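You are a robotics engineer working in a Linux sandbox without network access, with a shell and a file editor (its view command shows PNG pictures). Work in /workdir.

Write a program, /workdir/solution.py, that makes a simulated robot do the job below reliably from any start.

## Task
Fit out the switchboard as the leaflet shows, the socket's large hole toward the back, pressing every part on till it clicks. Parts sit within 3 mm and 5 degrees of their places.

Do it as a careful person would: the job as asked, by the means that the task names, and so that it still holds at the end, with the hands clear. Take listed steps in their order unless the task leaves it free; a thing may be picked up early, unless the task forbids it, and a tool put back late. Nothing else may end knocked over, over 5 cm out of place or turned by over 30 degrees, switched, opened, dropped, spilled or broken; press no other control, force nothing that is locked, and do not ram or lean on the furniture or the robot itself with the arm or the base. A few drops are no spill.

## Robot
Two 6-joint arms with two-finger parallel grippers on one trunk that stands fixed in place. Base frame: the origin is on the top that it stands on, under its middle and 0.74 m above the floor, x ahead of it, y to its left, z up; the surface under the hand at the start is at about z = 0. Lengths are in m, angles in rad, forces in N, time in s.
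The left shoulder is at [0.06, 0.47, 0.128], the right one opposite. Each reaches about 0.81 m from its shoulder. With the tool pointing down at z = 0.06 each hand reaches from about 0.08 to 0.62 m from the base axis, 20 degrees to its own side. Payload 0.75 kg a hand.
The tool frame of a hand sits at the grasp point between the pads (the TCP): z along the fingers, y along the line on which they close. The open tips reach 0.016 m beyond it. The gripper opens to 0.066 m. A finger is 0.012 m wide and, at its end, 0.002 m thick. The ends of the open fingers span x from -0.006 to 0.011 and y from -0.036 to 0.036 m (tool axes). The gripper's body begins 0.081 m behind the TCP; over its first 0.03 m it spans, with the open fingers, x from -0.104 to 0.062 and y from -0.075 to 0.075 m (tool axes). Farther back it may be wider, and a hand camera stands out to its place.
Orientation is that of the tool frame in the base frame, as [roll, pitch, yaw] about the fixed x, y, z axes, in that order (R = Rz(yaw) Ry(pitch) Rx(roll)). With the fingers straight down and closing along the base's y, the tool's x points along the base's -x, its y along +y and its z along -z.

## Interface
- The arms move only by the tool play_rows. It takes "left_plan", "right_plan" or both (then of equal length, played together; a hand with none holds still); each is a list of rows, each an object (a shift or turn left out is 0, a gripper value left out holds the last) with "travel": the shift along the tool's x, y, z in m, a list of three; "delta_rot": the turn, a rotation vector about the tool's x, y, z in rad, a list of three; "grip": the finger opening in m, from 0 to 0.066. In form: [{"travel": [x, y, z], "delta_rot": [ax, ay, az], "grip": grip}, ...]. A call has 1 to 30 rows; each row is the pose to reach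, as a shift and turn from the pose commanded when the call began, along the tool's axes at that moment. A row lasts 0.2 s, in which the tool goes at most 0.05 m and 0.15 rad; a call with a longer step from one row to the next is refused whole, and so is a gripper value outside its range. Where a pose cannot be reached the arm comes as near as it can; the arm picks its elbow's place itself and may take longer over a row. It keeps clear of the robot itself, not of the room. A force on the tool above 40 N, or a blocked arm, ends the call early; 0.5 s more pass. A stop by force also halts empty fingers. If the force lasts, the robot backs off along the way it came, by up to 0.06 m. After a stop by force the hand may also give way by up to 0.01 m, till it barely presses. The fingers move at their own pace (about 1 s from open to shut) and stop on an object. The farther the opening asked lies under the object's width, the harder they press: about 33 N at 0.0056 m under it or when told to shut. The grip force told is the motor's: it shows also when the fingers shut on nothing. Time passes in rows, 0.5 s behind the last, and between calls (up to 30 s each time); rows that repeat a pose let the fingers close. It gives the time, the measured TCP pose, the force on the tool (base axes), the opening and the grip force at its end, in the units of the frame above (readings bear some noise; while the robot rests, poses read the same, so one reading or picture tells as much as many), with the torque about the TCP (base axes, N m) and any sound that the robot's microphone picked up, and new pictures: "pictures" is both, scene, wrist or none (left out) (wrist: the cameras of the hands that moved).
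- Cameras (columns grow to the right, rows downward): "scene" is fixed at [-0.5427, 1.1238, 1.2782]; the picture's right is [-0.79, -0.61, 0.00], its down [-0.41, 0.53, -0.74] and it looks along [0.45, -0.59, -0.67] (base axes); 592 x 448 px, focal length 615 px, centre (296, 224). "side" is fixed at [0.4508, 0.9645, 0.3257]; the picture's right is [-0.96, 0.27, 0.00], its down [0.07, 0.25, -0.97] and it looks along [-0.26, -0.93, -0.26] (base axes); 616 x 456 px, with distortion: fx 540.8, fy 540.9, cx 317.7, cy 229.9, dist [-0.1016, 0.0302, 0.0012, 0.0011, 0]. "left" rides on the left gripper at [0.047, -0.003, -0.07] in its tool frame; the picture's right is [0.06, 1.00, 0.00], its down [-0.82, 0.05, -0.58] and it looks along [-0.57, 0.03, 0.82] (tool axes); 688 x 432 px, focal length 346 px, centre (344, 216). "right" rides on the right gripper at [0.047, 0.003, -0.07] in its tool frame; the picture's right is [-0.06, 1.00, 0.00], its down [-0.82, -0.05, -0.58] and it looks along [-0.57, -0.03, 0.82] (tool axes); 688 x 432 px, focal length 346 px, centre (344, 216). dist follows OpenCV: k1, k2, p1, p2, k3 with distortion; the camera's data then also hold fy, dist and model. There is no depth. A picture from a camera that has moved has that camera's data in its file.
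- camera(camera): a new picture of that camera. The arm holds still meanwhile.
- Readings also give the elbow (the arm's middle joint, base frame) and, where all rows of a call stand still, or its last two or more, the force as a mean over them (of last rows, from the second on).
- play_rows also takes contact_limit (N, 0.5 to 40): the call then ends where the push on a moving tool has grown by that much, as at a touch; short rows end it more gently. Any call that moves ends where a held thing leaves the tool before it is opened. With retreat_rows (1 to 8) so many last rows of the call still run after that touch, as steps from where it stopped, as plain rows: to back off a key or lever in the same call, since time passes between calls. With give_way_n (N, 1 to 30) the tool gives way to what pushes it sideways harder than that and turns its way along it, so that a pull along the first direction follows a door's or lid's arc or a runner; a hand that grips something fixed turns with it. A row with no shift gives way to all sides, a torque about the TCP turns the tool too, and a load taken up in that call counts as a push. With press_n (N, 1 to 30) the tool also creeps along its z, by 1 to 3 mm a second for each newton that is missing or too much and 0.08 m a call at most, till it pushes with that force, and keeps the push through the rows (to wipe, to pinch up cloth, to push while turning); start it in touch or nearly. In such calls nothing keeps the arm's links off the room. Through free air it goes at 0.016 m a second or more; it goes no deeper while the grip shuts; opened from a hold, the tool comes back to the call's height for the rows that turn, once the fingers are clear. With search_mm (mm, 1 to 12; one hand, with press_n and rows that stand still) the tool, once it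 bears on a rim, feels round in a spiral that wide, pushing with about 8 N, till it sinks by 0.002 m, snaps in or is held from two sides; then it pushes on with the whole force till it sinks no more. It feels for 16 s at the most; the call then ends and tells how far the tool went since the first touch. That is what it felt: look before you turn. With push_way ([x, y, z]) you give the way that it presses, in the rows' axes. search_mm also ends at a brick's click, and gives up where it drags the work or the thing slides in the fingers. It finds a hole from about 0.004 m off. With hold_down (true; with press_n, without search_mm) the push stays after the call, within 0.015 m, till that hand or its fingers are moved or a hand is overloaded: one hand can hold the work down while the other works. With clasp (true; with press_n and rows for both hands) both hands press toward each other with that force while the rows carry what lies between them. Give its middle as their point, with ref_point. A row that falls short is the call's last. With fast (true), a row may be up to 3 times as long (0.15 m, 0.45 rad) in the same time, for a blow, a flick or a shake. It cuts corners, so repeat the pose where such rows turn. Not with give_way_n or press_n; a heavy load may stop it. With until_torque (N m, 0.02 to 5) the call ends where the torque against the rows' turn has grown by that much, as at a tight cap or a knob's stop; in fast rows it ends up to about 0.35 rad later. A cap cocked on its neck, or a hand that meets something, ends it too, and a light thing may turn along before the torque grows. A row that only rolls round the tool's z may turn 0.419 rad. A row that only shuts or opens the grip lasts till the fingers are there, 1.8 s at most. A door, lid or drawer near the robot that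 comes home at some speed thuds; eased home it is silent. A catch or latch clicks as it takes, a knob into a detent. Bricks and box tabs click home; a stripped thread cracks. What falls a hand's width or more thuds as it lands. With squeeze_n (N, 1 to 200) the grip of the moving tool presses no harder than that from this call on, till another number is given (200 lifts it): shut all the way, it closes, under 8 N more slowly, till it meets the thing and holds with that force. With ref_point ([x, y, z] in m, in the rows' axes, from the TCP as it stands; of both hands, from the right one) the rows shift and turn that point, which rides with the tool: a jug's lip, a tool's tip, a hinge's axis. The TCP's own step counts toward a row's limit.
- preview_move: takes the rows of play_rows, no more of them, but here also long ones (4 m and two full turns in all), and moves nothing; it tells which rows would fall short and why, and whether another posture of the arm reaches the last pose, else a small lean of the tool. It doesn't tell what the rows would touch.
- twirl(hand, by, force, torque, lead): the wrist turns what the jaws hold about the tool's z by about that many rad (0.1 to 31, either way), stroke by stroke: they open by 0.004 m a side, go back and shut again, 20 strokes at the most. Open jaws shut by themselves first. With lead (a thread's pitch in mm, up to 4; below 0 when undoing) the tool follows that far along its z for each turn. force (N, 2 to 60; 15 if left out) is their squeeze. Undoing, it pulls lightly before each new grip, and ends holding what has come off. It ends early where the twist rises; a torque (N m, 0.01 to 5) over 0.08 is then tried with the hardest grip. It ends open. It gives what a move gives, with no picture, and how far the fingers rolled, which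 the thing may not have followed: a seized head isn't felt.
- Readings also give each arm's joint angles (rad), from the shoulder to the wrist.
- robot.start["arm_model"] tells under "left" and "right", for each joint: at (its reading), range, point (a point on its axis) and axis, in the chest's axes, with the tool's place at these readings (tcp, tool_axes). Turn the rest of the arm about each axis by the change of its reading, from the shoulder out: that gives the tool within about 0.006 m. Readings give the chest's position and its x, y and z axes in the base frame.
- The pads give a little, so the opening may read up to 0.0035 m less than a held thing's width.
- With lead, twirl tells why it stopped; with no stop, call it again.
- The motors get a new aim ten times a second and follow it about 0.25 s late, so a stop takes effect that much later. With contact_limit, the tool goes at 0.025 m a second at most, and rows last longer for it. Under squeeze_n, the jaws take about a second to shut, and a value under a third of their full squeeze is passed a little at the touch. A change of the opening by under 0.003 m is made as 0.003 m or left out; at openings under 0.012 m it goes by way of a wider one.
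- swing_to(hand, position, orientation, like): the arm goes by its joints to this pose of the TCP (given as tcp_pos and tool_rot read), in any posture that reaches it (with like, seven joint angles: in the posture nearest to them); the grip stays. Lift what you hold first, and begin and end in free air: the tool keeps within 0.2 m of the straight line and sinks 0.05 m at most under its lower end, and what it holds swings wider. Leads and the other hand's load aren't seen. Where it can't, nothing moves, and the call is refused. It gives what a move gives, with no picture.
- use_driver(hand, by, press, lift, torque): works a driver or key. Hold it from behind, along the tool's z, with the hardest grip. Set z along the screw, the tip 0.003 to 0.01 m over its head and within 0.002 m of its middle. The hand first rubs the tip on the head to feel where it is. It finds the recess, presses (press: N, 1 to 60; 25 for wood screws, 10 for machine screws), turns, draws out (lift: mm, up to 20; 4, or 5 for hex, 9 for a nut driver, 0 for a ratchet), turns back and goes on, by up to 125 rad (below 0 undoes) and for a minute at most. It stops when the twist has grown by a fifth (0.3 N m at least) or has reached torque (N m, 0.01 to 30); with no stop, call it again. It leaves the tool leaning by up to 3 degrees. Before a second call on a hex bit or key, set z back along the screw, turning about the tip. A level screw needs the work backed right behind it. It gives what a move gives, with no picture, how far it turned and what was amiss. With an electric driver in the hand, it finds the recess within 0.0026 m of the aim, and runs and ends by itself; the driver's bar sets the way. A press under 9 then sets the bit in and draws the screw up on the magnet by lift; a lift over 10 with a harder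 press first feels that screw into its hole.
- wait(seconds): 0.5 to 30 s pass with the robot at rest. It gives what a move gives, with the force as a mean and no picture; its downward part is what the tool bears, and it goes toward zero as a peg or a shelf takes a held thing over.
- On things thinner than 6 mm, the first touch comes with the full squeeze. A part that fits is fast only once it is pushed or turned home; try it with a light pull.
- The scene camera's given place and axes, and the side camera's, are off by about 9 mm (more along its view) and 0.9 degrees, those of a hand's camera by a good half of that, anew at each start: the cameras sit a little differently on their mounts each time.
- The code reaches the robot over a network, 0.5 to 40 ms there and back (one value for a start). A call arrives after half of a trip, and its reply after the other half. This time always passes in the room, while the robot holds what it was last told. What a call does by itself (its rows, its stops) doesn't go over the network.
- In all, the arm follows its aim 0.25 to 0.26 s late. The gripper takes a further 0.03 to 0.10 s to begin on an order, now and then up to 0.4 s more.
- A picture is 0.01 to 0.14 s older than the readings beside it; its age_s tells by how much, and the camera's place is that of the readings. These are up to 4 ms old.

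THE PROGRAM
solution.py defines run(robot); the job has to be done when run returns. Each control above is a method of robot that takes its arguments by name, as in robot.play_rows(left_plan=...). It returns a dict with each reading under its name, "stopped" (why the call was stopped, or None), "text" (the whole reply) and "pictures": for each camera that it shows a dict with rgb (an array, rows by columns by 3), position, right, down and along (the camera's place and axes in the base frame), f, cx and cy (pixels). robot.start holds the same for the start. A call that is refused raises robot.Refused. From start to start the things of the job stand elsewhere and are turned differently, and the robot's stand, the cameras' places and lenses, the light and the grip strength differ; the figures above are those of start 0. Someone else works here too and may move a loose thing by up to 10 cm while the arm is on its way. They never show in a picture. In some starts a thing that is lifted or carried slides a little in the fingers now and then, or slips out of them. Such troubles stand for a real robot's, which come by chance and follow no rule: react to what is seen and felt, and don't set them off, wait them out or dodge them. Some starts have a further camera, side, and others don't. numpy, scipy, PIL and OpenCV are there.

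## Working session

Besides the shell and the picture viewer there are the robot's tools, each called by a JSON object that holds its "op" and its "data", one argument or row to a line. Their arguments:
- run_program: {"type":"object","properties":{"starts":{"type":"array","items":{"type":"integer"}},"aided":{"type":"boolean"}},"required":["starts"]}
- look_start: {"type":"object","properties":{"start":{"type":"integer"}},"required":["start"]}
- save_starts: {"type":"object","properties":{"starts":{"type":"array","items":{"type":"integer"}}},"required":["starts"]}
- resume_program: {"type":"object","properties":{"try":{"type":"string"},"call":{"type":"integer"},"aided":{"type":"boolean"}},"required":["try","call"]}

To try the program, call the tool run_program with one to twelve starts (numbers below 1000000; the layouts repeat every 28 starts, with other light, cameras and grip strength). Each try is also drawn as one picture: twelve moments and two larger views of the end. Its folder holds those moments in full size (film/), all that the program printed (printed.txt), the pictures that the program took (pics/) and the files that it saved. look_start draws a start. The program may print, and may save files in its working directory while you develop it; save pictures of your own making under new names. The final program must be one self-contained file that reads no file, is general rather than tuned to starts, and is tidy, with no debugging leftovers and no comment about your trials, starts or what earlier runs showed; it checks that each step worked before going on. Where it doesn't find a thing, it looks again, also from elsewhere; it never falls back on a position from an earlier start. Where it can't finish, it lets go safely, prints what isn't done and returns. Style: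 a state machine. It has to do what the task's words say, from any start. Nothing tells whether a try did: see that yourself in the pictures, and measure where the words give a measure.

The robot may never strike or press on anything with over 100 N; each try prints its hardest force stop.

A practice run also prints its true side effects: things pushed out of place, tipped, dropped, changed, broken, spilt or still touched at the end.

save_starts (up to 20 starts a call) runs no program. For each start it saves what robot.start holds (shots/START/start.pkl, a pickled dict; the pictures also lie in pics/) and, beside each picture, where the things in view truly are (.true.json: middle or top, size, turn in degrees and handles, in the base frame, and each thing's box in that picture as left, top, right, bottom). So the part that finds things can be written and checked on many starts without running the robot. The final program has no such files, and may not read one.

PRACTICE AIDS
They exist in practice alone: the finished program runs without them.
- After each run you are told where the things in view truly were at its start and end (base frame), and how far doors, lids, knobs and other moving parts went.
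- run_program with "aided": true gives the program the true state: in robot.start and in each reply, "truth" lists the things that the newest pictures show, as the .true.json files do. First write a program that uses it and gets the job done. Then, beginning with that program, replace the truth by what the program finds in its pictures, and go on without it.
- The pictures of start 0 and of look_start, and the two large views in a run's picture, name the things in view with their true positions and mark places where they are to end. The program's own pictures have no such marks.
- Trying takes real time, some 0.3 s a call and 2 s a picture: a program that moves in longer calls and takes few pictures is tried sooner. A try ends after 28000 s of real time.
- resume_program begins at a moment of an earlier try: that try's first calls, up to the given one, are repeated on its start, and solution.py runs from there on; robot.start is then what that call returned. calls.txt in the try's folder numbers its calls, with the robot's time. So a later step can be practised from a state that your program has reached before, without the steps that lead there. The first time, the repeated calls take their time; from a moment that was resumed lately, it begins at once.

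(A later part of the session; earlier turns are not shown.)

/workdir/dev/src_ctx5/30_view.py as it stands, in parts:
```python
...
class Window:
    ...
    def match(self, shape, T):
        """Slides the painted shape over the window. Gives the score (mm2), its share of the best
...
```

```bash
cd /workdir/dev; cat src/60_bench.py src/70_plan.py; cat rec.py drop.py build.py sm.py
```

```text
# ---------------------------------------------------------------- the table and what is on it

CELL = 5
MAP = np.dstack([*np.mgrid[0:621:CELL, -620:621:CELL], np.full((125, 249), 3)])   # points on the table
GROUND_HEIGHTS = (0, 6)   # of the table, and of the boards on it
SHEET = Shape().block(rect(100, 420, 50), 0, 282, 'white')   # the leaflet's stand, from the middle of its foot
SHEET_LEAN = turn(Y * 20 * DEG)
BREADTH = 600             # the hands stay within this of the robot's middle


class Obstacles:
    """Tells how near the hand comes to shapes at their poses, to the table and to the robot's own body."""

    def __init__(self, things, pillars):
        blocks = [(T @ pose((low + high) / 2), (high - low) / 2) for shape, T in things for low, high in shape.bounds]
        self.poses, self.halves = (np.array(column) for column in zip(*blocks))
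        self.spans = (abs(self.poses[:, :3, :3]) * self.halves[:, None]).sum(2)
        self.pillars = pillars

    def distances(self, points):
        """From each point to the nearest thing; beyond 40 mm it is not told exactly."""
        middles = self.poses[:, :3, 3]
        near = ((middles - self.spans < points.max(0) + 40) & (middles + self.spans > points.min(0) - 40)).all(1)
        local = (points - middles[near, None]) @ self.poses[near, :3, :3]
        x, y, z = points.T
        return np.min([(abs(local) - self.halves[near, None]).max(2).min(0, initial=40), BREADTH - abs(y),
                       *(np.maximum(np.hypot(x - a, y - b) - radius, z - top) for a, b, radius, top in self.pillars)], 0)

    def clearance(self, tool, points):
        """The least distance that the points (in the tool frame) keep beyond their margins."""
        world, margins = carry(tool, points[:, :3]), points[:, 3]
        return (np.minimum(self.distances(world), world[:, 2] + 4 - margins / 3) - margins).min()


class Bench:
    """What is known of the box, the loose parts, the leaflet and the bare ground between them."""

    def __init__(self, shoulders):
        self.shoulders = shoulders
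        self.pillars = [(0, 0, 35, 500)] + [(x, y, *size) for x, y, _ in shoulders for size in ((106, 85), (70, 170))]
        self.box = pose((270, 0, BOX_HEIGHT), rot(-Z * np.pi / 2))   # where the search for it begins
        self.sheet = pose((390, 0, 0)) @ SHEET_LEAN                  # kept clear of until it is seen
        self.done = []
        self.loose = []
        self.fallen = set()   # kinds that may lie in any way
        self.ground = np.full((2, *MAP.shape[:2]), np.nan)

    @property
    def board(self):
        return board(tuple(self.done))

    @property
    def level_box(self):
        return pose((*self.box[:2, 3], BOX_HEIGHT), rot(Z * heading(self.box)))

    @property
    def missing(self):
        return [kind for step, (kind, _) in enumerate(LEAFLET) if step not in self.done]

    def lacks(self, kind):
        return sum(part.kind == kind for part in self.loose) < self.missing.count(kind)

    @property
    def ways(self):
        return ways_to_lie(self.missing, self.fallen)

    def obstacles(self, parts=True, but=None):
        loose = [(SHAPES[part.kind], part.T) for part in self.loose if parts and part is not but]
        return Obstacles([(self.board, self.level_box), (SHEET, self.sheet)] + loose, self.pillars)

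    def map_ground(self, view):
        points = MAP.reshape(-1, 3)
        pixels = view.pixels(points)
        seen = view.sees(pixels) & (np.linalg.norm(points - view.camera[:3, 3], axis=1) < 480)
        columns, rows = pixels[seen].round().astype(int).T
        new, known = view.likeness[:2, rows, columns], self.ground.reshape(2, -1)
        known[:, seen] = np.where(np.isnan(known[:, seen]), new, (known[:, seen] + new) / 2)

    def find_sheet(self):
        """Finds the leaflet as the long straight-edged patch that hides the table behind the box."""
        bare, best = np.nan_to_num(self.ground.sum(0) - 0.5).astype(np.float32), 0.1
        around = np.dstack(np.mgrid[-260:261:CELL, -260:261:CELL])
        for yaw in np.arange(-24, 25, 2) * DEG:
            x, y = (around @ rot(Z * yaw)[:2, :2]).transpose(2, 0, 1)
            weights = ((abs(x) < 40) & (abs(y) < 240)) * np.where((x > 0) & (abs(y) < 210), -1, 1)
            scores = cv2.filter2D(bare, -1, (weights / abs(weights).sum()).astype(np.float32),
                                  borderType=cv2.BORDER_CONSTANT) * (MAP[..., 0] > 330)
            if scores.max() > best:
                best, (x, y, _) = scores.max(), MAP.reshape(-1, 3)[scores.argmax()]
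                self.sheet = pose((x, y, 0), rot(Z * yaw)) @ SHEET_LEAN
        log('   sheet', self.sheet[:2, 3], heading(self.sheet) / DEG, best)  # dev

    def masked(self, view):
        """The view with the box, the leaflet and the robot's feet left out."""
        view.cover_shape(self.board, self.level_box)
        view.cover(carry(self.sheet, raised(rect(1, 430), 0, 150)))
        for x, y, foot, column in [(0, 0, 90, 70)] + [(x, y, 196, 123) for x, y, _ in self.shoulders]:
            view.cover(raised(disc(foot, x, y), 0, 10))
            view.cover(raised(disc(column, x, y), 0, 120))
        return view

    def on_box(self, point):
        x, y, z = carry(inv(self.level_box), point)
        return abs(x) < 110 and abs(y) < 88 and z > -15

    def box_as_ground(self, view):
        """The view with the box counted as ground wherever it looks as it should."""
        painted = view.paint(self.board, self.level_box, 0, view.blind.shape[::-1])
        view.ground = np.where(painted, np.take_along_axis(view.likeness, painted[None], 0)[0], view.ground)
        return view

    def is_mounted(self, part):
        """Whether this is one of the parts that are in their seats already."""
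        seats = [self.level_box @ LEAFLET[step][1] for step in self.done]
        return tilt(part.T) < 20 * DEG and any(apart(T[:, 3], part.middle) < 12 and part.T[2, 3] < T[2, 3] + 9 for T in seats)

    def take_stock(self, views, centre=None, radius=np.inf):
        """Brings the list of loose parts up to date, as far as the views show the table round a point."""
        fixed = self.obstacles(parts=False)

        def within(point):
            x, y, _ = carry(inv(self.sheet @ inv(SHEET_LEAN)), point)
            on_table = 20 < point[0] < 540 and abs(point[1]) < 560 and (x < 0 or abs(y) > 235)
            near = centre is None or apart(point, centre) < radius
            return on_table and near and fixed.distances(raised(point[None], 10))[0] > 3

        def gone(part):
            pieces = SHAPES[part.kind].bounds
            for view in views:
                pixels = view.pixels(carry(part.T, np.vstack([lattice(*piece, 8) for piece in pieces])))
                columns, rows = pixels[view.sees(pixels)].round().astype(int).T
                if len(rows) > 0.6 * len(pixels) and view.ground[rows, columns].mean() > 0.7:
                    return True
            return False

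        found = [part for view in views for part in find_parts(view, self.ways, within)]
        self.loose = distinct(found + [part for part in self.loose if not gone(part)])

    def free_places(self, but):
        """Points on flat, bare ground, each with how far that reaches round it; the roomiest first."""
        points = MAP.reshape(-1, 3) * (1, 1, 3)
        clear = (self.obstacles(but=but).distances(points) > 3).reshape(MAP.shape[:2])
        bare = [ndimage.median_filter(np.nan_to_num(ground), 3) > 0.55 for ground in self.ground]
        rooms = np.array([ndimage.distance_transform_edt(np.pad(one & clear, 1))[1:-1, 1:-1] * CELL for one in bare])
        room = rooms.max(0) * (MAP[..., 0] > 90) * (MAP[..., 0] < 390) * (abs(MAP[..., 1]) < 420)
        for x, y, _ in self.shoulders:
            room *= np.hypot(MAP[..., 0] - x, MAP[..., 1] - y) > 240
        places = []
        while room.max() >= 35 and len(places) < 14:
            at = np.unravel_index(room.argmax(), room.shape)
            places.append((np.array([*MAP[at][:2], GROUND_HEIGHTS[rooms[:, at[0], at[1]].argmax()]]), room[at]))
            room[np.linalg.norm(MAP - MAP[at], axis=2) < 65] = 0
        return places


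# ---------------------------------------------------------------- choosing grips

@dataclass
class Grasp:
    T: np.ndarray     # the tool in the part's frame
    width: float
    cost: float       # how poor a hold it is
    seating: float    # and how poor for seating the part


def face_piece(kind):
    """The lowest and highest corner of the piece that a part is held by."""
    return SHAPES[kind].bounds[0 if kind in ('knob', 'frame') else 1]


def seating_cost(kind, T, grace=0.0):
    """A part is seated with the fingers at its ends and the hand nearly straight over it."""
    lean = np.arccos(np.clip(-T[2, 2], -1, 1))
    return (lean / (12 * DEG)) ** 2 if lean < 27 * DEG + grace and (kind == 'knob' or abs(T[1, 1]) > 0.9) else np.inf


@cache
def grasps_for(kind):
    """The grips on a part's face piece, from all sides; in need, also from face to back."""
    shape = SHAPES[kind]
    level, grasps = face_piece(kind)[1][2] / 2, []
    if kind == 'knob':
        ways = [(pose(Z * level, rot(Z * spin * DEG)), shape.size[1], 0) for spin in range(0, 180, 30)]
    else:
        ways = [(pose(Z * level), shape.size[1], 0)]
    if kind not in ('knob', 'frame'):
        ways += [(pose(Z * level, rot(Z * np.pi / 2)), shape.size[0], 3),
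                 (pose(shape.middle, rot(X * np.pi / 2)), shape.size[2], 6)]
    for (centre, width, cost), flip, pitch in itertools.product(ways, (0, np.pi), np.arange(-180, 180, 7.5) * DEG):
        depth = 0.4 * level - 3 * abs(np.sin(pitch)) if abs(pitch) < 27 * DEG and not cost else 4.0
        T = centre @ pose(axes=down(flip, pitch)) @ pose((-2.2, 0, depth - TIP))
        grasps.append(Grasp(T, width, cost, seating_cost(kind, T)))
    return grasps


def clamped(hold, grasp):
    """A part's pose in the tool frame once the fingers have centred and squared it."""
    ideal = inv(grasp.T)
    miss = gap(ideal, hold)
    return moved(ideal, miss[:3] * (1, 0, 1), miss[3:] * (0, 1, 0))


def turns_alike(kind):
    """The turns about its face's normal after which a part looks the same."""
    return np.arange(0, 360, {'socket': 360, 'knob': 15}.get(kind, 180)) * DEG


class Planner:
    """Finds the cheapest series of moves that takes a part to its seat. Where one move can't do it,
    the part is set down on the way: to stand it up, to turn it, or for the other hand."""

    EXTRA_MOVE = 12

    def __init__(self, bench, arms, part, step, shunned):
        self.bench, self.arms, self.part, self.shunned = bench, arms, part, shunned
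        self.grasps = grasps_for(part.kind)
        self.pointing = np.array([grasp.T[:3, 2] for grasp in self.grasps])
        self.obstacles = bench.obstacles(but=part)
        self.seats = [spun(bench.level_box @ LEAFLET[step][1], angle) for angle in turns_alike(part.kind)]

    def cost(self, arm, T, grasp):
        """What it costs to have the hand at a part that stands at T."""
        tool = T @ grasp.T
        if -tool[2, 2] < np.cos(56 * DEG) or apart(T[:, 3], arm.shoulder) > 740:
            return np.inf
        opening = grasp.width + 6
        room = min(arm.room_at(tool, opening), arm.room_at(arm.above(tool, 45), opening) + 0.02)
        clear = self.obstacles.clearance(tool, hand_points(opening)) if room > 0.03 else -np.inf
        if clear < -1.5:
            return np.inf
        failures = sum(name == arm.name and np.linalg.norm(gap(tool, other) * (1, 1, 1, 100, 100, 100)) < 30
                       for name, other in self.shunned)
        return (np.arccos(min(-tool[2, 2], 1)) / (30 * DEG)) ** 2 + 0.3 / room + 5 * np.exp(-clear / 3) + 5 * failures

    def costs(self, T):
        costs = np.full((len(self.arms), len(self.grasps)), np.inf)
        for k in np.flatnonzero(self.pointing @ T[2, :3] < -0.5):
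            costs[:, k] = [self.cost(arm, T, self.grasps[k]) + self.grasps[k].cost for arm in self.arms]
        return costs

    def seating(self, arm, grasp):
        """The cost of seating the part out of this grip, and the way round to do it."""
        if np.isinf(grasp.seating):
            return np.inf, None
        return min(((self.cost(arm, T, grasp) + grasp.seating, T) for T in self.seats), key=lambda way: way[0])

    @cached_property
    def finishing(self):
        return np.array([[self.seating(arm, grasp)[0] for grasp in self.grasps] for arm in self.arms])

    @cached_property
    def stages(self):
        """Poses to set the part down in, the costs of all grips there, and the cost from there to the end."""
        kind = self.part.kind
        lying = tilt(self.part.T) > 45 * DEG
        needed = np.linalg.norm(SHAPES[kind].size[:2]) / 2 * (0.7 if kind == 'frame' else 1) + 8
        poses = [laid(kind, rest, yaw, place) for place, room in self.bench.free_places(self.part) if room > needed
                 for rest in rests(kind)[:1 + lying] for yaw in range(0, 30 if kind == 'knob' and rest[2, 2] > 0.9 else 360, 30)]
        costs = np.array([self.costs(T) for T in poses]).reshape(-1, *self.finishing.shape)
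        onward = self.finishing
        for _ in range(3):
            rest = (costs + onward).min((1, 2), initial=np.inf) + self.EXTRA_MOVE
            onward = np.minimum(self.finishing, (costs + rest[:, None, None]).min(0, initial=np.inf))
        return poses, onward, rest

    def first_grip(self):
        """The arm and the grasp to begin with."""
        here = self.costs(self.part.T)
        total = here + self.finishing
        if total.min() > self.EXTRA_MOVE + 6:
            total = here + self.stages[1]
        if np.isinf(total.min()):
            raise Trouble(f'no grip on the {self.part.kind} leads to its place')
        arm, grasp = np.unravel_index(total.argmin(), total.shape)
        log('   plan cost %.1f (here %.1f, direct %.1f)' % (total.min(), here[arm, grasp], (here + self.finishing).min()))  # dev
        return self.arms[arm], self.grasps[grasp]

    def destination(self, arm, grasp, may_seat=True):
        """Where to take the part that is held like this, and whether that is its seat."""
        cost, seat = self.seating(arm, grasp) if may_seat else (np.inf, None)
        if cost > self.EXTRA_MOVE + 3:
            poses, _, rest = self.stages
            totals = [self.cost(arm, T, grasp) + min(onward, 1000) for T, onward in zip(poses, rest)]
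            if min(totals, default=np.inf) < cost:
                return poses[np.argmin(totals)], False
        if np.isinf(cost):
            raise Trouble(f'there is no place to take the {self.part.kind} to')
        return seat, True




# ---- development only ----
import pickle, time, traceback, os, copy
UNITS = np.array([1, 1, 1, 57.3, 57.3, 57.3])
NAMES={'red main switch':'main','white switch module':'switch','green bell push':'bell','orange neon indicator':'neon','black fuse base':'base','grey fan regulator':'regulator','three pin socket module':'socket','black regulator knob':'knob','china fuse carrier':'carrier','gold cover frame':'frame'}
RESUME = None
STOP_AT = lambda f, s: time.time() - T0 > 4200
class Recorder:
    def __init__(s, robot):
        s._r = robot; s.start = robot.start; s.Refused = robot.Refused; s.last = robot.start; s.seen = robot.start.get('truth', [])
        s._f = open('log.pkl', 'wb'); s.n = 0; s.base = 0; s.put('start', {}, robot.start)
    def put(s, name, k, r):
        r = dict(r)
        if 'pictures' in r: r['pictures'] = {c: {**p, 'rgb': cv2.imencode('.png', p['rgb'])[1]} for c, p in r['pictures'].items() if c in ('left', 'right')}
        r['wall'] = time.time(); r['call'] = s.base + s.n; pickle.dump((name, k, r), s._f); s._f.flush(); s.n += 1
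    def __getattr__(s, name):
        def call(**k):
            r = getattr(s._r, name)(**k)
            if name != 'preview_move': s.put(name, k, r); s.last = r
            if r.get('truth'): s.seen = r['truth']
            return r
        return call
_log = None
def log(*a):
    global _log
    if _log is None: _log = open('notes.txt', 'w'); np.set_printoptions(suppress=True, linewidth=200, precision=1)
    _print('[%d]' % (REC.base + REC.n - 1), *a, file=_log, flush=True)
_print = print
def truth(part):
    c = [t for t in REC.seen if t['name'] in NAMES]
    if not c: return ''
    t = min(c, key=lambda t: np.linalg.norm(np.array(t['centre']) * 1e3 - part.middle))
    return '| true %s %s t%d y%d' % (NAMES[t['name']], np.array(t['centre']) * 1e3 - part.middle, t['tilt'], t['yaw'])
T0 = time.time()
def checkpoint(f, state):
    log('==', state.name, f.step, LEAFLET[f.step][0], f.arm.name, 't=%.0f wall=%.0f' % (REC.last.get('t', 0), time.time() - T0))
    os.makedirs('states', exist_ok=True)
    d = {k: v for k, v in vars(f).items() if k not in ('robot', 'arms', 'arm', 'bench', 'part', 'planner', 'grasp')}
    pickle.dump(dict(state=state.name, f=d, arms=[{k: v for k, v in vars(a).items() if k != 'robot'} for a in f.arms], arm=f.arms.index(f.arm),
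        bench={k: v for k, v in vars(f.bench).items() if k != 'loose'}, loose=[vars(p) for p in f.bench.loose], part=f.part and vars(f.part),
        index=f.bench.loose.index(f.part) if f.part in f.bench.loose else None, grasp=f.grasp and vars(f.grasp)), open('states/%d_%s.pkl' % (REC.base + REC.n - 1, state.name), 'wb'))
    if STOP_AT and STOP_AT(f, state): raise KeyboardInterrupt
def restore(robot, path):
    d = pickle.load(open(path, 'rb')); f = Fitter.__new__(Fitter); f.robot = robot; vars(f).update(d['f']); f.arms = []
    for v in d['arms']: a = Arm.__new__(Arm); vars(a).update(v); a.robot = robot; f.arms.append(a)
    f.arm = f.arms[d['arm']]; f.bench = Bench([a.shoulder for a in f.arms]); vars(f.bench).update(d['bench']); f.bench.loose = [Sighting(**v) for v in d['loose']]
    f.part = f.bench.loose[d['index']] if d['index'] is not None else d['part'] and Sighting(**d['part']); f.grasp = d['grasp'] and Grasp(**d['grasp'])
    f.planner = f.part and Planner(f.bench, f.arms, f.part, f.step, f.shunned)
    return f, State[d['state']]
def run(robot):
    global REC
    REC = Recorder(robot)
    try:
        if RESUME:
            REC.base = int(os.path.basename(RESUME).split('_')[0]); f, state = restore(REC, RESUME); resumed(f, state)
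        else: main(REC)
    except KeyboardInterrupt: pass
    except Exception:
        log(traceback.format_exc()); print(traceback.format_exc()[-600:])
def resumed(f, state): f.run(state)
def moves(*a):
    with open('moves.pkl', 'ab') as f: pickle.dump((REC.base + REC.n - 1, *a), f)
_cp = checkpoint; _dropped = set(); _rng = np.random.default_rng(int(time.time() * 1e3) % 100000 + os.getpid())
def checkpoint(f, state):
    if state is State.INSERT and f.step not in _dropped:
        _dropped.add(f.step)
        if _rng.random() < 0.35:
            a = f.arm
            try:
                a.go(moved(a.tool, np.r_[_rng.normal(size=2) * 22, _rng.uniform(0, 12)]))
                a.grip(f.width + 4); a.grip(0); log('   FORCED DROP', f.part.kind, a.opening)
            except Trouble as e: log('   drop', e)
    _cp(f, state)
import sys,glob
s=''.join(open(f).read() for f in sorted(glob.glob('/workdir/dev/src/*.py')))
if len(sys.argv)>1: s=s.replace('def run(robot)','def main(robot)')+open('/workdir/dev/rec.py').read()+''.join(open('/workdir/dev/'+f).read() for f in sys.argv[1:] if f!='dev')
else: s=''.join(l for l in s.splitlines(True) if not l.rstrip().endswith('# dev')).rstrip()+'\n'
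compile(s,'solution.py','exec')
open('/workdir/solution.py','w').write(s)
import sys,re,glob
# per step: calls, pecks, presses, set-downs, troubles
for d in sorted(glob.glob('/workdir/runs/%s*'%sys.argv[1])):
    out=[];cur=None;S={}
    for l in open(d+'/notes.txt'):
        m=re.match(r'\[(\d+)\] == (\w+) (\d+) (\w+)',l)
        if m:
            cur=S.setdefault((int(m[3]),m[4]),{});cur[m[2]]=cur.get(m[2],0)+1;last=m[2]
            w=re.search(r'wall=(\d+)',l)[1]
    print(d[14:],last,w,' '.join('%s:%s'%(k[1][:3],''.join(c+str(v[n]) for c,n,lo in(('i','INSERT',1),('p','PRESS',1),('d','SET_DOWN',0),('T','TAMP',0),('R','RECOVER',0),('S','SURVEY',k[0]==0)) if v.get(n,0)>lo)) for k,v in S.items()))
```

```bash
cd /workdir/dev; python3 sm.py 023; grep -nE "== (ALIGN|INSERT|PRESS|VERIFY|RECOVER|SET_DOWN) 2 |peck|edge|hold|box" ../runs/023_start14/notes.txt | awk -F: '{print}' | sed -n 1,5p; awk '/== CHOOSE 1 /{f=1} f' ../runs/023_start14/notes.txt | sed -n 1,110p | cut -c1-200
```

```text
023_start14 FINISH 2050 mai:R1 bas:i3 neo:i36d3R3 swi:i2R1 reg:i3R1 soc:i2 swi:i2d2 swi:i2d2R7 swi:R16S2
023_start16 FINISH 3173 mai:d2 bas:i2R1 neo: swi:i4R6 reg:i120d11R13
023_start17 FINISH 1650 mai:i7d2R1 bas:i4R1 neo:i3 swi: reg:i2R1 soc: swi:d2R22
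023_start18 FINISH 1302 mai:i2d1R1 bas:i2d1R1 neo: swi: reg: soc: swi:i2 swi: swi:d2 bel:i2 kno: car:i3d1 fra: fra:i2R1
023_start19 FINISH 1860 mai:d1 bas: neo:i10R1 swi: reg:i2d2R1 soc: swi:i2d2R1 swi:i2R1 swi:d2 bel: kno: car: fra:i7T1 fra:R13S2
023_start22 FINISH 1356 mai:R2 bas: neo: swi:d1 reg:i2R1 soc:i3 swi:i2R1 swi:i4 swi:i2R1 bel: kno: car:i11d1R1 fra: fra:
023_start24 FINISH 1370 mai: bas: neo:i2d2R1 swi:i2d1R8 reg:R16S2
023_start26 FINISH 2110 mai:d1 bas: neo: swi:i4d2R1 reg:i2R1 soc:i2R1 swi:i2d2R1 swi: swi:i2d4R5 bel:i7 kno:R20S1
4:[16]    find_box 0.89
5:[16]    box [281.8  -4.3  36.1]
6:[18]    find_box 0.96
7:[18]    box [284.6  -4.2  42. ]
8:[20]    find_box 0.97
[147] == CHOOSE 1 base right t=0 wall=339
[147] == INSPECT 2 neon right t=0 wall=339
[151]    examine neon t0 76092 0.84;
[151]    close neon [252.7 201.5  19.1] tilt 0 share 0.52 met 0.84 | true neon [0.3 1.5 0.9] t0 y-90
[151]    plan cost 3.4 (here 0.5, direct 3.4)
[151] == PICK 2 neon left t=0 wall=351
[153]    second look [-0.2 -1.   1.5  0.  -0.1 -0.2] 0.96
[156]    at grasp [ 1.4  0.6 -0.8  0.2 -0.3  0. ] 59.0
[157]    width 43.8 45.0
[158] == CARRY 2 neon left t=304 wall=362
[159]    hold [-0.4 -0.   0.   0.  -0.  -0.1] 0.97 | true neon [ 0.4  2.3 -0.7] t0 y-90
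[159] == ALIGN 2 neon left t=0 wall=363
[162]    hold [-0.  -0.1  0.3  0.   0.6 -0.1] 0.92 | true neon [ 1.4 -1.7  1.9] t1 y90
[162]    box [ 0.   0.8 -0.5 -0.3 -0.1 -0.1] 0.93
[162] == INSERT 2 neon left t=0 wall=375
[164]    hold [-0.  -0.1  0.1  0.   0.2 -0.1] 0.92 | true neon [ 1.3 -2.6  1.9] t3 y90
[164]    box [ 0.1  0.1 -0.1 -0.6 -0.1  0. ] 0.93
[167]    peck [ 0. -0.] [ 1.2 -0.6 13.2] from [ 0.3 -0.5 18.2  2.   0.   0. ] [0.4 2.1 9.7]
[168] == INSERT 2 neon left t=321 wall=386
[170]    hold [-0.  -0.1  0.   0.  -0.  -0.1] 0.94 | true neon [ 0.4 -2.9  1.3] t4 y91
[170]    box [ 0.3  0.3 -0.3 -0.5 -0.2 -0. ] 0.92
[173]    peck [-0.1  0.1] [ 0.7 -0.  12.9] from [ 0.8 -0.3 18.9  1.9  0.1  0.2] [ 0.9 -1.8  9.5]
[174] == INSERT 2 neon left t=328 wall=396
[176]    hold [-0.  -0.1 -0.   0.   0.3 -0.1] 0.94 | true neon [ 1.  -1.8  1.4] t4 y90
[176]    box [ 0.1 -0.4 -0.3 -0.6 -0.2  0. ] 0.92
[179]    peck [-0.7  0.1] [ 0.2  1.2 14.2] from [ 1.   0.4 15.5  2.2 -0.1  0.3] [ 0.9 -2.8 12. ]
[180] == INSERT 2 neon left t=334 wall=405
[182]    hold [ 0.  -0.1  0.   0.   0.  -0.1] 0.94 | true neon [ 0.5 -2.3  1.5] t4 y90
[182]    box [-0.4  0.2 -0.3 -0.6 -0.1 -0.1] 0.92
[185]    peck [-0.3  0. ] [ 0.9 -0.1 13.1] from [-0.3 -0.6 16.7  2.2  0.  -0. ] [ 1.5 -2.6 11.1]
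[186] == INSERT 2 neon left t=340 wall=414
[188]    hold [-0.  -0.1 -0.   0.  -0.  -0.1] 0.93 | true neon [ 0.5 -2.3  1.9] t4 y90
[188]    box [ 0.3  0.  -0.4 -0.6 -0.2 -0. ] 0.92
[191]    peck [-0.   0.1] [ 0.6 -0.7 13. ] from [-0.1 -1.8 19.5  2.  -0.1 -0. ] [-2.9  2.7  9.1]
[192] == INSERT 2 neon left t=347 wall=423
[194]    hold [ 0.  -0.1  0.   0.  -0.  -0.1] 0.94 | true neon [ 0.3 -2.2  1.6] t4 y90
[194]    box [-0.   0.1 -0.3 -0.6 -0.2  0.1] 0.93
[197]    peck [ 0.5 -0.6] [ 2.3 -1.5 13.9] from [-1.2 -0.9 15.7  2.4 -0.  -0. ] [ 1.3 -3.  12.9]
[198] == INSERT 2 neon left t=353 wall=433
[200]    hold [-0.  -0.1  0.   0.  -0.  -0.1] 0.93 | true neon [ 0.7 -2.2  2.1] t4 y90
[200]    box [-0.2 -0.3 -0.5 -0.7 -0.2 -0. ] 0.93
[203]    peck [1.1 0.5] [ 2.4  0.7 14.2] from [ 0.1 -3.3 18.2  1.8  0.2  0.2] [ 0.2  0.8 11.2]
[204] == INSERT 2 neon left t=360 wall=441
[206]    hold [ 0.  -0.1  0.  -0.  -0.3 -0.1] 0.94 | true neon [ 0.9 -2.1  1.3] t4 y90
[206]    box [ 0.2  0.4 -0.2 -0.6 -0.2 -0.1] 0.93
[209]    peck [0.6 0.9] [ 1.4  2.1 13.9] from [ 2.1 -1.2 19.3  1.6  0.  -0.2] [ 1.4 -1.3 10.7]
[210] == INSERT 2 neon left t=367 wall=449
[212]    hold [ 0.  -0.1 -0.   0.  -0.  -0.1] 0.89 | true neon [ 0.8 -2.4  1.3] t4 y90
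[212]    box [-0.1 -0.1 -0.2 -0.5 -0.1 -0. ] 0.92
[215]    peck [0.6 0.6] [ 3.1 -0.8 13.7] from [-0.3 -1.1 16.3  2.3  0.2  0.1] [ 1.1 -3.3 11.6]
[216] == INSERT 2 neon left t=374 wall=460
[216] TROUBLE the neon does not enter
[216] == RECOVER 2 neon left t=374 wall=460
[218] == CARRY 2 neon left t=376 wall=463
[219]    hold [ 0.  -0.1  0.   0.  -0.2 -0.1] 0.89 | true neon [ 0.7 -2.6  2. ] t3 y90
[219] == SET_DOWN 2 neon left t=0 wall=468
[221]    hold [-0.   0.  -0.6  0.  -0.  -0.1] 0.98 | true neon [ 1.6  2.3 -1.5] t1 y29
[223]    put down [-1.3 -1.   0.9 -0.4 -0.  -0.3] [ 0.   0.6 13.4]
[227] == INSPECT 2 neon left t=394 wall=484
[229]    examine neon t0 61647 0.96;
[229]    close neon [143.7  69.   13.9] tilt 0 share 0.55 met 0.96 | true neon [1.3 3.  0.1] t0 y29
[229]    plan cost 3.3 (here 0.4, direct 3.3)
[229] == PICK 2 neon left t=0 wall=487
[231]    second look [ 0.4  0.2  0.7 -0.2  0.1  0. ] 0.86
[234]    at grasp [-0.1  0.3 -0.1 -0.  -0.1  0. ] 59.0
[235]    width 43.8 45.0
[236] == CARRY 2 neon left t=410 wall=497
[237]    hold [ 0.2 -0.  -0.9  0.   0.5 -0. ] 0.98 | true neon [ 0.9  1.9 -0.9] t0 y30
[237] == ALIGN 2 neon left t=0 wall=498
[239]    hold [-0.1 -0.1  0.4 -0.   0.6 -0.1] 0.92 | true neon [ 0.2 -1.7  1.2] t0 y90
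[239]    box [ 0.1 -0.4 -0.5 -0.4 -0.1  0.1] 0.92
[239] == INSERT 2 neon left t=0 wall=503
[241]    hold [-0.  -0.1  0.1 -0.   0.  -0. ] 0.92 | true neon [ 1.2 -2.1  1.3] t4 y90
[241]    box [-0.1  0.2 -0.4 -0.6 -0.2 -0. ] 0.92
[244]    peck [-0. -0.] [ 0.9  1.  13.5] from [ 0.4 -2.  20.3  1.6 -0.2  0.1] [ 1.8 -2.8 13.3]
[245] == INSERT 2 neon left t=423 wall=512
[247]    hold [ 0.  -0.1 -0.  -0.   0.  -0. ] 0.90 | true neon [ 0.5 -1.8  1.6] t3 y90
[247]    box [ 0.   0.  -0.5 -0.6 -0.1  0.1] 0.92
[250]    peck [-0.2  0. ] [ 2.4  0.2 14.2] from [-0.2 -1.6 17.6  1.7 -0.2  0.1] [ 1.9 -3.5 13.5]
[251] == INSERT 2 neon left t=430 wall=521
[253]    hold [ 0.  -0.1  0.  -0.   0.  -0. ] 0.92 | true neon [ 0.6 -2.4  1.8] t3 y90
[253]    box [ 0.2 -0.1 -0.4 -0.6 -0.1  0. ] 0.91
[256]    peck [-0.2 -0.3] [ 0.5 -0.8 12.8] from [-0.3 -1.3 18.3  2.  -0.   0. ] [ 0.2  1.7 10.4]
[257] == INSERT 2 neon left t=437 wall=530
[259]    hold [-0.  -0.1  0.  -0.   0.  -0. ] 0.91 | true neon [ 1.1 -2.3  1.7] t3 y90
[259]    box [-0.2  0.  -0.2 -0.5 -0.2 -0.1] 0.92
[262]    peck [-0.5  0.1] [ 1.2  0.9 13.2] from [ 0.6  0.1 19.4  2.1 -0.2 -0. ] [ 0.3 -2.  13.1]
[263] == INSERT 2 neon left t=444 wall=539
[265]    hold [-0.  -0.1  0.  -0.   0.  -0. ] 0.92 | true neon [ 1.  -2.2  1.4] t3 y90
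[265]    box [ 0.1 -0.1 -0.1 -0.6 -0.1  0.1] 0.92
[268]    peck [0.2 0.8] [ 1.4  1.7 13.7] from [ 1.4 -1.3 19.4  2.  -0.2 -0.3] [ 0.3 -0.5 13.7]
[269] == INSERT 2 neon left t=450 wall=547
[271]    hold [ 0.  -0.1 -0.  -0.   0.1 -0. ] 0.90 | true neon [ 0.5 -2.7  1.2] t3 y90
[271]    box [-0.   0.1 -0.2 -0.6 -0.2 -0. ] 0.92
[274]    peck [-0.   0.8] [ 1.   0.4 12.8] from [ 0.4 -0.8 17.7  2.   0.1 -0.3] [ 2.  -2.2 13.1]
[275] == INSERT 2 neon left t=457 wall=555
[277]    hold [-0.  -0.1  0.  -0.   0.  -0. ] 0.92 | true neon [ 0.8 -2.   2. ] t4 y90
[277]    box [-0.2  0.1 -0.2 -0.6 -0.2  0. ] 0.92
[280]    peck [1.1 0.9] [ 3.   1.4 14.3] from [ 0.9 -3.1 17.   1.8  0.2 -0. ] [ 6.1 -9.8 -0.2]
[281] == INSERT 2 neon left t=463 wall=562
[283]    hold [ 0.  -0.1  0.  -0.   0.  -0. ] 0.92 | true neon [ 0.7 -2.5  1.7] t3 y90
[283]    box [ 0.2 -0.1 -0.2 -0.6 -0.1  0. ] 0.93
[286]    peck [-1.8  0.9] [-1.6 -0.1 13. ] from [-0.8  1.9 17.6  2.4  0.4  0.1] [-3.6  5.7  7.9]
[287] == INSERT 2 neon left t=470 wall=570
[289]    hold [-0.  -0.1  0.  -0.   0.  -0. ] 0.92 | true neon [ 0.8 -1.7  1.2] t3 y90
[289]    box [ 0.  -0.1 -0.3 -0.6 -0.1 -0.1] 0.92
[292]    peck [0.3 0.3] [ 1.2  0.4 13.4] from [ 0.6 -1.1 16.8  2.  -0.1  0.1] [ 1.9 -0.3 14.5]
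[293] == INSERT 2 neon left t=476 wall=579
[293] TROUBLE the neon does not enter
[293] == RECOVER 2 neon left t=476 wall=579
```

```bash
cd /workdir/dev; cat v1.py data.py; awk '/== CHOOSE 1 /{f=1} f' ../runs/023_start14/notes.txt | sed -n 111,240p | grep -E "peck|edge|push|heard|TROUBLE|seated|== (PRESS|VERIFY|CHOOSE)" | cut -c1-160; grep -n -B30 "== CHOOSE 1 " ../runs/023_start14/notes.txt | cut -c1-170
```

```text
from data import *
run=sys.argv[1];ims=[]
for c in map(int,sys.argv[2:]):
    v=getview(run,c);s=state(run,c+1);b=s['bench'];B=board(tuple(b['done']));items=[];H=s['f']['hold']
    if H is not None:
        S=SHAPES[s['part']['kind']];v.screens=[(B,b['box'])];im=draw(v,[(S,v.arm.tool@H,'')],1.4);v.screens=[];v.cover_shape(S,v.arm.tool@H)
    else: im=draw(v,[(SHAPES[p['kind']],p['T'],p['kind']) for p in s['loose']],1.4)
    im=draw(v,[(B,b['box'],'')],1.4,im);cv2.putText(im,str(c),(5,20),0,.7,(0,255,255));ims.append(im)
grid(ims,2)
from lib import *
def campose(p): return pose(np.array(p['position'])*1e3,Rotation.from_matrix(np.array([p['right'],p['down'],p['along']]).T).as_matrix())
def toolpose(r,h): return pose(np.array(r[h+'_tcp_pos'])*1e3,Rotation.from_euler('xyz',r[h+'_tool_rot']).as_matrix())
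def shoulder(st,h): return (np.array(st['arm_model'][h]['point'][1])+st['chest position'])*1e3
def boxtruth(st):
    b=[t for t in st['truth'] if t['name']=='switchboard box'][0]
    return pose(np.array(b['centre'])*1e3+(0,0,19),rot([0,0,np.radians(b['yaw'])]))
def views(sel=None):
    CAL=pickle.load(open('/tmp/cal.pkl','rb'));cur=None
    for (f,h),(sh,M,cast,e,S) in CAL.items():
        if f!=cur: log=pickle.load(open(f,'rb'));cur=f
        st=log[0][2];W=boxtruth(st);G=np.eye(4)
        if S:
            B=true_tool(sh,S[0][0],e)@S[0][1];a=np.arctan2(*(W[:3,3]-sh)[1::-1])-np.arctan2(*(B[:3,3]-sh)[1::-1])
            e=e.copy();e[0]-=a
        for i,(n,k,r) in enumerate(log):
            if h not in r.get('pictures',{}) or i==0 or r[h+'_opening']<.06 or ('21' in f and i>54) or (sel and not sel(f,h,i)): continue
            tool=true_tool(sh,joints_for(sh,toolpose(r,h)),e);v=View(r['pictures'][h],tool@M,cast);cover_fingers(v,tool,r[h+'_opening']*1e3)
            v.tag=f'{f[12:-8]}{h[0]}{i}';v.truth=[t for t in r.get('truth',[]) if t['name'] in NAMES];v.box=W;v.tool=tool;v.cal=bool(S)
            yield v
def mkview(o):
    v=View(dict(rgb=o['rgb'],f=345.9,cx=344,cy=216),o['cam'],o['cast']);v.blind=o['blind'].astype(np.uint8);return v
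def crop(v,S,T,txt='',n=250):
    u=v.pixels(carry(T,S.corners));c=(u.min(0)+u.max(0))/2;k=n/(np.ptp(u,axis=0).max()*1.2)
    M=np.array([[k,0,n/2-k*c[0]],[0,k,n/2-k*c[1]]]);im=cv2.warpAffine((255*(v.rgb[:,:,::-1]/255)**.75).astype(np.uint8),M,(n,n),flags=cv2.INTER_CUBIC)
    P=edge_spots(S,T,v,4/k)[0]
    for q in v.pixels(P)@M[:,:2].T+M[:,2]: cv2.circle(im,tuple(q.round().astype(int)),0,(255,0,255),-1)
    cv2.putText(im,txt,(2,12),0,.42,(0,255,255));return im
def rundir(r): return sorted(glob.glob('/workdir/runs/%s*'%r),key=len)[0]
def readlog(f,pics=True):
    out=[]
    with open(f if f.endswith('.pkl') else rundir(f)+'/log.pkl','rb') as h:
        while True:
            try: n,k,r=pickle.load(h)
            except (EOFError,pickle.UnpicklingError): return out
            if pics:
                for p in r.get('pictures',{}).values(): p['rgb']=cv2.imdecode(p['rgb'],1)
            out.append((n,k,r))

def state(run,call):
    """The latest checkpoint at or before a call."""
    d=rundir(run);fs=sorted(glob.glob(d+'/states/*.pkl'),key=lambda f:(int(os.path.basename(f).split('_')[0]),os.path.getmtime(f)))
    return pickle.load(open([f for f in fs if int(os.path.basename(f).split('_')[0])<=call][-1],'rb'))
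_logs={}
def getlog(run):
    if run not in _logs: _logs[run]={r['call']:(n,k,r) for n,k,r in readlog(run,False)}
    return _logs[run]
def reading(run,call):
    L=getlog(run)
    while 'left_tcp_pos' not in L[call][2]: call-=1
    return L[call][2]
def getview(run,call,after=True):
    n,k,r=getlog(run)[call];h=k['camera'];s=state(run,call);a=Arm.__new__(Arm);vars(a).update(s['arms'][h=='right']);a.note(reading(run,call))
    p=dict(r['pictures'][h]);p['rgb']=cv2.imdecode(p['rgb'],1);a.picture=lambda:p;v=a.view();v.arm=a;v.s=s;v.truth=r.get('truth');return v
[323]    peck [ 0. -0.] [ 1.5  0.4 13.5] from [ 0.2 -0.1 16.8  2.   0.  -0. ] [ 0.4  0.3 13.3]
[329]    peck [-0.3 -0. ] [ 0.7 -0.1 12.7] from [-0.  -0.4 18.2  2.  -0.  -0.1] [ 2.2 -3.8 11.4]
[335]    peck [-0.2  0.3] [ 0.9  0.1 12.8] from [ 1.1  0.4 17.   2.   0.1 -0.1] [ 1.6 -2.7 13.2]
[341]    peck [-0.1  0. ] [ 0.4 -0.6  9.8] from [-0.5  0.1 16.2  2.   0.  -0. ] [-0.6  1.7  3.4]
[342]    edge 0 [ 0.2 -0.2  7.8] [-5.5  9.1  9.7]
[344]    edge 1 [ 0.4 -0.1  8.4] [ 3.1 -3.7  3.3]
[346]    edge 2 [ 0.5 -0.1  8.7] [-3.   4.6 14.6]
[352]    peck [-0.5 -0.3] [ 1.8  0.3 13.8] from [ 0.9 -0.1 17.6  2.2 -0.1  0. ] [ 2.3 -2.6  7.5]
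[358]    peck [-0.  -1.1] [ 1.9 -0.  14.1] from [-0.2 -1.4 17.6  1.9 -0.3 -0.1] [1.8 0.9 9.2]
[364]    peck [ 0.2 -0.1] [ 0.9  0.5 12.9] from [-0.6 -1.  18.6  1.9  0.3  0.1] [-0.8  0.3  9.6]
[370]    peck [-0.9 -1.8] [ 1.1 -0.5 13.2] from [-1.  -0.9 14.8  1.9  0.  -0. ] [ 3.4 -5.8  0.4]
[376]    peck [ 0.4 -0.2] [ 2.1 -0.2 15. ] from [-0.5 -1.8 18.2  2.   0.2  0.4] [ 6.3 -9.2  0.5]
[377] TROUBLE the neon does not enter
[405]    peck [ 0. -0.] [ 0.4 -0.3  9.4] from [-1.3 -1.2 17.7  1.7  0.1 -0.1] [-3.7  5.7  3.5]
[406]    edge 0 [ 0.4 -0.2  9. ] [-2.5  3.4 11.2]
[408]    edge 1 [0.6 0.  8.8] [-3.9  8.5 12.1]
[410]    edge 2 [ 0.6 -0.1 10.2] [ 2.2 -1.9  1.9]
[416]    peck [ 0.  -0.2] [ 0.3 -0.2  8.6] from [-0.7 -0.6 15.9  1.9 -0.  -0.3] [ 2.8 -2.4  8.7]
[417]    edge 0 [ 0.3 -0.3  8.4] [-2.   2.3 10.9]
[419]    edge 1 [ 0.4 -0.2  8.6] [ 0.2 -0.1 14.6]
[421]    edge 2 [ 0.6 -0.2  9.2] [-0.6  2.1 15. ]
[427]    peck [0.5 0.3] [ 1.4  0.5 13.3] from [ 0.4 -1.3 18.9  1.9  0.  -0. ] [-1.5  3.1  9.1]
[433]    peck [0.5 0. ] [ 1.5  0.2 13.8] from [ 0.2 -1.2 17.9  2.   0.1 -0.1] [ 2.  -1.4 13. ]
[439]    peck [0.5 0.2] [0.2 0.  9.6] from [-0.2  0.5 13.8  2.3  0.2  0.2] [-2.2  2.6  3.2]
[440]    edge 0 [0.7 0.1 7.7] [-2.3  1.2 12.1]
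[442]    edge 1 [0.6 0.1 8.6] [ 0.6  0.6 11.5]
[444]    edge 2 [0.7 0.2 8.5] [-1.9  3.9 12. ]
[450]    peck [ 0.5 -0.1] [ 0.4 -0.6 10.6] from [ 0.5 -0.5 18.4  2.2 -0.1  0. ] [0.  0.1 4.4]
[451]    edge 0 [ 0.2 -0.   6.2] [-2.8  2.7  5.8]
[452] == PRESS 2 neon left t=697 wall=808
[453]    push 0 [-0.4  0.4  4.4 -0.4 -0.1 -0.3] [-1.5  1.6  7.7]
[454]    push 4 [-0.3  0.2  3.2 -0.5 -0.1 -0.2] [-3.2  5.2  9.4]
[455]    push 8 [-0.5 -0.   2.3 -0.3 -0.1 -0.2] [-3.3  4.7 14. ]
[456]    heard snap
[456]    push 12 [-0.5 -0.  -0.4 -0.3 -0.  -0.2] [-0.7  0.6 17.5]
[460] == VERIFY 2 neon left t=705 wall=814
[462]    seated [ 0.   0.2 -0.1 -0.   0.   0.2] 0.96 | true neon [ 0.6 -1.3  1.3] t1 y-90
[462] == CHOOSE 2 neon left t=0 wall=816
74-[109]    second look [ 0.1 -0.1  1.3 -0.1  0.3 -0.1] 0.81
75-[113]    at grasp [ 0.7 -0.1 -0.1 -0.1  0.  -0.2] 59.0
76-[114]    width 44.2 45.0
77-[115] == CARRY 1 base right t=243 wall=281
78-[116]    hold [-0.3 -0.  -0.1  0.1 -0.1 -0.3] 0.89 | true base [-6.  -1.1 -0. ] t1 y0
79-[116] == ALIGN 1 base right t=0 wall=282
80-[118]    hold [-0.  -0.  -0.   0.1 -0.  -0.3] 0.90 | true base [ 1.9 -0.7  0.7] t0 y-89
81-[118]    box [-1.8 -0.2 -1.1  0.1  0.3  0.2] 0.90
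82-[118] == INSERT 1 base right t=0 wall=290
83-[120]    hold [ 0.  -0.  -0.   0.1  0.  -0.3] 0.86 | true base [ 1.1 -1.   0.8] t2 y-89
84-[120]    box [ 0.3  0.7 -1.1  0.2  0.3 -0. ] 0.91
85-[123]    peck [ 0. -0.] [-1.6 -0.4 15.2] from [-0.4  1.2 17.7  2.2  0.  -0.2] [ 1.2  1.2 13.3]
86-[124] == INSERT 1 base right t=257 wall=304
87-[126]    hold [ 0.  -0.  -0.   0.1 -0.  -0.3] 0.89 | true base [ 1.  -1.   0.5] t2 y-90
88-[126]    box [ 0.2 -0.3 -1.   0.1  0.2  0. ] 0.91
89-[129]    peck [-0.2 -0.2] [-1.8 -1.1 15.3] from [ 1.2 -0.1 17.   1.9 -0.1 -0. ] [7.  9.8 1.9]
90-[130] == INSERT 1 base right t=264 wall=315
91-[132]    hold [-0.  -0.   0.   0.1  0.  -0.3] 0.89 | true base [ 1.1 -1.2  1. ] t2 y-90
92-[132]    box [ 0.2 -0.  -0.9  0.1  0.3 -0. ] 0.89
93-[135]    peck [0.2 0.3] [ 0.2 -0.6  9.4] from [ 1.7 -0.4 18.3  2.  -0.2  0.1] [0.9 3.3 3.9]
94-[136]    edge 0 [-0.3 -0.1  6.1] [ 1.1  3.3 12.1]
95-[137] == PRESS 1 base right t=272 wall=327
96-[138]    push 0 [-0.3  0.2  5.4  0.3 -0.1 -0.2] [ 2.8  2.8 10.1]
97-[139]    push 4 [-0.4  0.2  5.   0.3 -0.1 -0.2] [ 1.3  0.6 13.8]
98-[140]    push 8 [-0.4  0.2  4.4  0.3 -0.2 -0.2] [-2.7 -4.4 13.6]
99-[141]    heard snap
100-[141]    push 12 [-0.4  0.4  0.2  0.2  0.  -0.2] [ 1.3  2.4 16.1]
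101-[145] == VERIFY 1 base right t=280 wall=338
102-[147]    box [-0.4 -0.4 -0.9  0.2  0.3 -0. ] 0.93
103-[147]    seated [ 0.1 -0.1 -0.3 -0.  -0.   0.2] 0.96 | true base [ 1.5 -0.2  1.4] t0 y-90
104:[147] == CHOOSE 1 base right t=0 wall=339
```

```bash
cd /workdir/dev; cat q25.py; cat > q30.py <<'E'
import re,glob,sys,numpy as np,collections
np.set_printoptions(suppress=True,precision=2,linewidth=170)
def pecks(pre):
    out=[]
    for d in sorted(glob.glob('/workdir/runs/%s*'%pre)):
        cur=None
        for l in open(d+'/notes.txt'):
            m=re.match(r'\[(\d+)\] == (\w+) (\d+) (\w+) (\w+)',l)
            if m: cur=(int(m[3]),m[4],m[5]); 
            if m and m[2]=='ALIGN': n=0
            if ' peck ' in l:
                v=[np.array(x.split(),float) for x in re.findall(r'\[([-\d\. e+]+)\]',l)]
                n+=1;out.append(dict(run=d[14:],step=cur[0],kind=cur[1],arm=cur[2],call=int(v[0][0]),aside=v[1],off=v[2],frm=v[3],F=v[4],n=n,edges=[]))
            if ' edge ' in l:
                v=[np.array(x.split(),float) for x in re.findall(r'\[([-\d\. e+]+)\]',l)]
                out[-1]['edges'].append(v[1])
    return out
if __name__=='__main__':
  for pre in sys.argv[1:]:
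    P=[p for p in pecks(pre) if p['step']<10 and not (p['run']=='023_start16' and p['step']==4)]
    for lean in (0,1):
        for arm in ('left','right'):
            Q=[p for p in P if (p['step'] not in (0,5))==lean and p['arm']==arm]
            F=[p for p in Q if p['n']==1]
            if Q: print(pre,'neigh' if lean else 'first',arm,len(Q),'enter %.2f'%np.mean([p['off'][2]<12 for p in Q]),'firstpeck %d %.2f'%(len(F),np.mean([p['off'][2]<12 for p in F])),'fail z',np.percentile([p['off'][2] for p in Q if p['off'][2]>=12] or [0],[10,50,90]),'fail xy',np.mean([p['off'][:2] for p in Q if p['off'][2]>=12] or [[0,0]],0),'ok xy',np.mean([p['off'][:2] for p in Q if p['off'][2]<12],0))
    E=[p for p in P if p['edges']]
    print('edges',collections.Counter((len(p['edges']),p['edges'][-1][2]<7) for p in E))
E
python3 q30.py 019 023
```

```text
from data import *
import re
np.set_printoptions(precision=2,suppress=True,linewidth=200)
R={}
for d in sorted(glob.glob('/workdir/runs/%s*'%sys.argv[1])):
    run=os.path.basename(d);L=getlog(run);lines=open(d+'/notes.txt').read().split('\n');kind=None
    for i,l in enumerate(lines):
        m=re.match(r'\[(\d+)\] == (\w+) (\d+) (\w+) (\w+)',l)
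        if m: st,kind,hand=m[2],m[4],m[5]
        m=re.match(r'\[(\d+)\]\s+peck \[(.*?)\] \[(.*?)\] from \[(.*?)\]',l)
        if m:
            c=int(m[1]);off=np.array(m[3].split(),float);bef=np.array(m[4].split(),float);s=state(run,c-1);B=s['bench']['box'][:3,:3]
            ax=toolpose(L[c][2],hand)[:3,:3];w=B@off;sg=np.sign(ax[:,0]@B[:,0])
            ok='PRESS' in lines[i+1]
            R.setdefault(kind,[]).append((ok,off[0]*sg,off[1]*np.sign(ax[:,1]@B[:,1]),off[0],off[1],off[2],hand=='left',run[9:]))
    from data import _logs;_logs.clear()
for k,v in R.items():
    a=np.array([x[:7] for x in v],float);ok=a[:,0]>0
    print('%-9s'%k,'%d/%d'%(ok.sum(),len(a)),'entered tool xy, box xy, h',a[ok,1:6].mean(0),'sd',a[ok,1:6].std(0))
a=np.array([x[:7] for v in R.values() for x in v],float);ok=a[:,0]>0
for h in (0,1): print('left' if h else 'right',a[ok&(a[:,6]==h),1:5].mean(0),a[ok&(a[:,6]==h),1:5].std(0),'failed',a[~ok&(a[:,6]==h),1:5].mean(0))
S={}
for k,v in R.items():
    for x in v:
        if x[0] and k not in('frame','knob','carrier'): S.setdefault((x[7],'l' if x[6] else 'r'),[]).append(x[1:3])
print({k:np.mean(v,0).round(1).tolist() for k,v in S.items()})
019 first left 47 enter 0.51 firstpeck 24 0.75 fail z [12.36 16.   17.38] fail xy [0.56 0.39] ok xy [-0.02 -0.08]
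019 neigh left 48 enter 0.62 firstpeck 31 0.65 fail z [12.2 13.  14.2] fail xy [0.65 0.19] ok xy [0.11 0.12]
019 neigh right 137 enter 0.61 firstpeck 64 0.72 fail z [12.62 14.2  16.41] fail xy [-1.04  0.63] ok xy [-0.07  0.09]
edges Counter()
023 first left 22 enter 0.64 firstpeck 14 0.79 fail z [13.3  13.55 14.64] fail xy [-0.01  0.8 ] ok xy [ 0.14 -0.16]
023 neigh left 71 enter 0.34 firstpeck 23 0.57 fail z [12.86 13.5  14.3 ] fail xy [1.29 0.26] ok xy [0.47 0.  ]
023 neigh right 41 enter 0.71 firstpeck 28 0.82 fail z [13.71 15.25 24.3 ] fail xy [-1.08  0.45] ok xy [0.25 0.11]
edges Counter({(1, np.True_): 46, (3, np.False_): 5, (2, np.True_): 2})
```

```bash
cd /workdir/dev; python3 v1.py 023_start14 170 176
```

```text
(no output)
```

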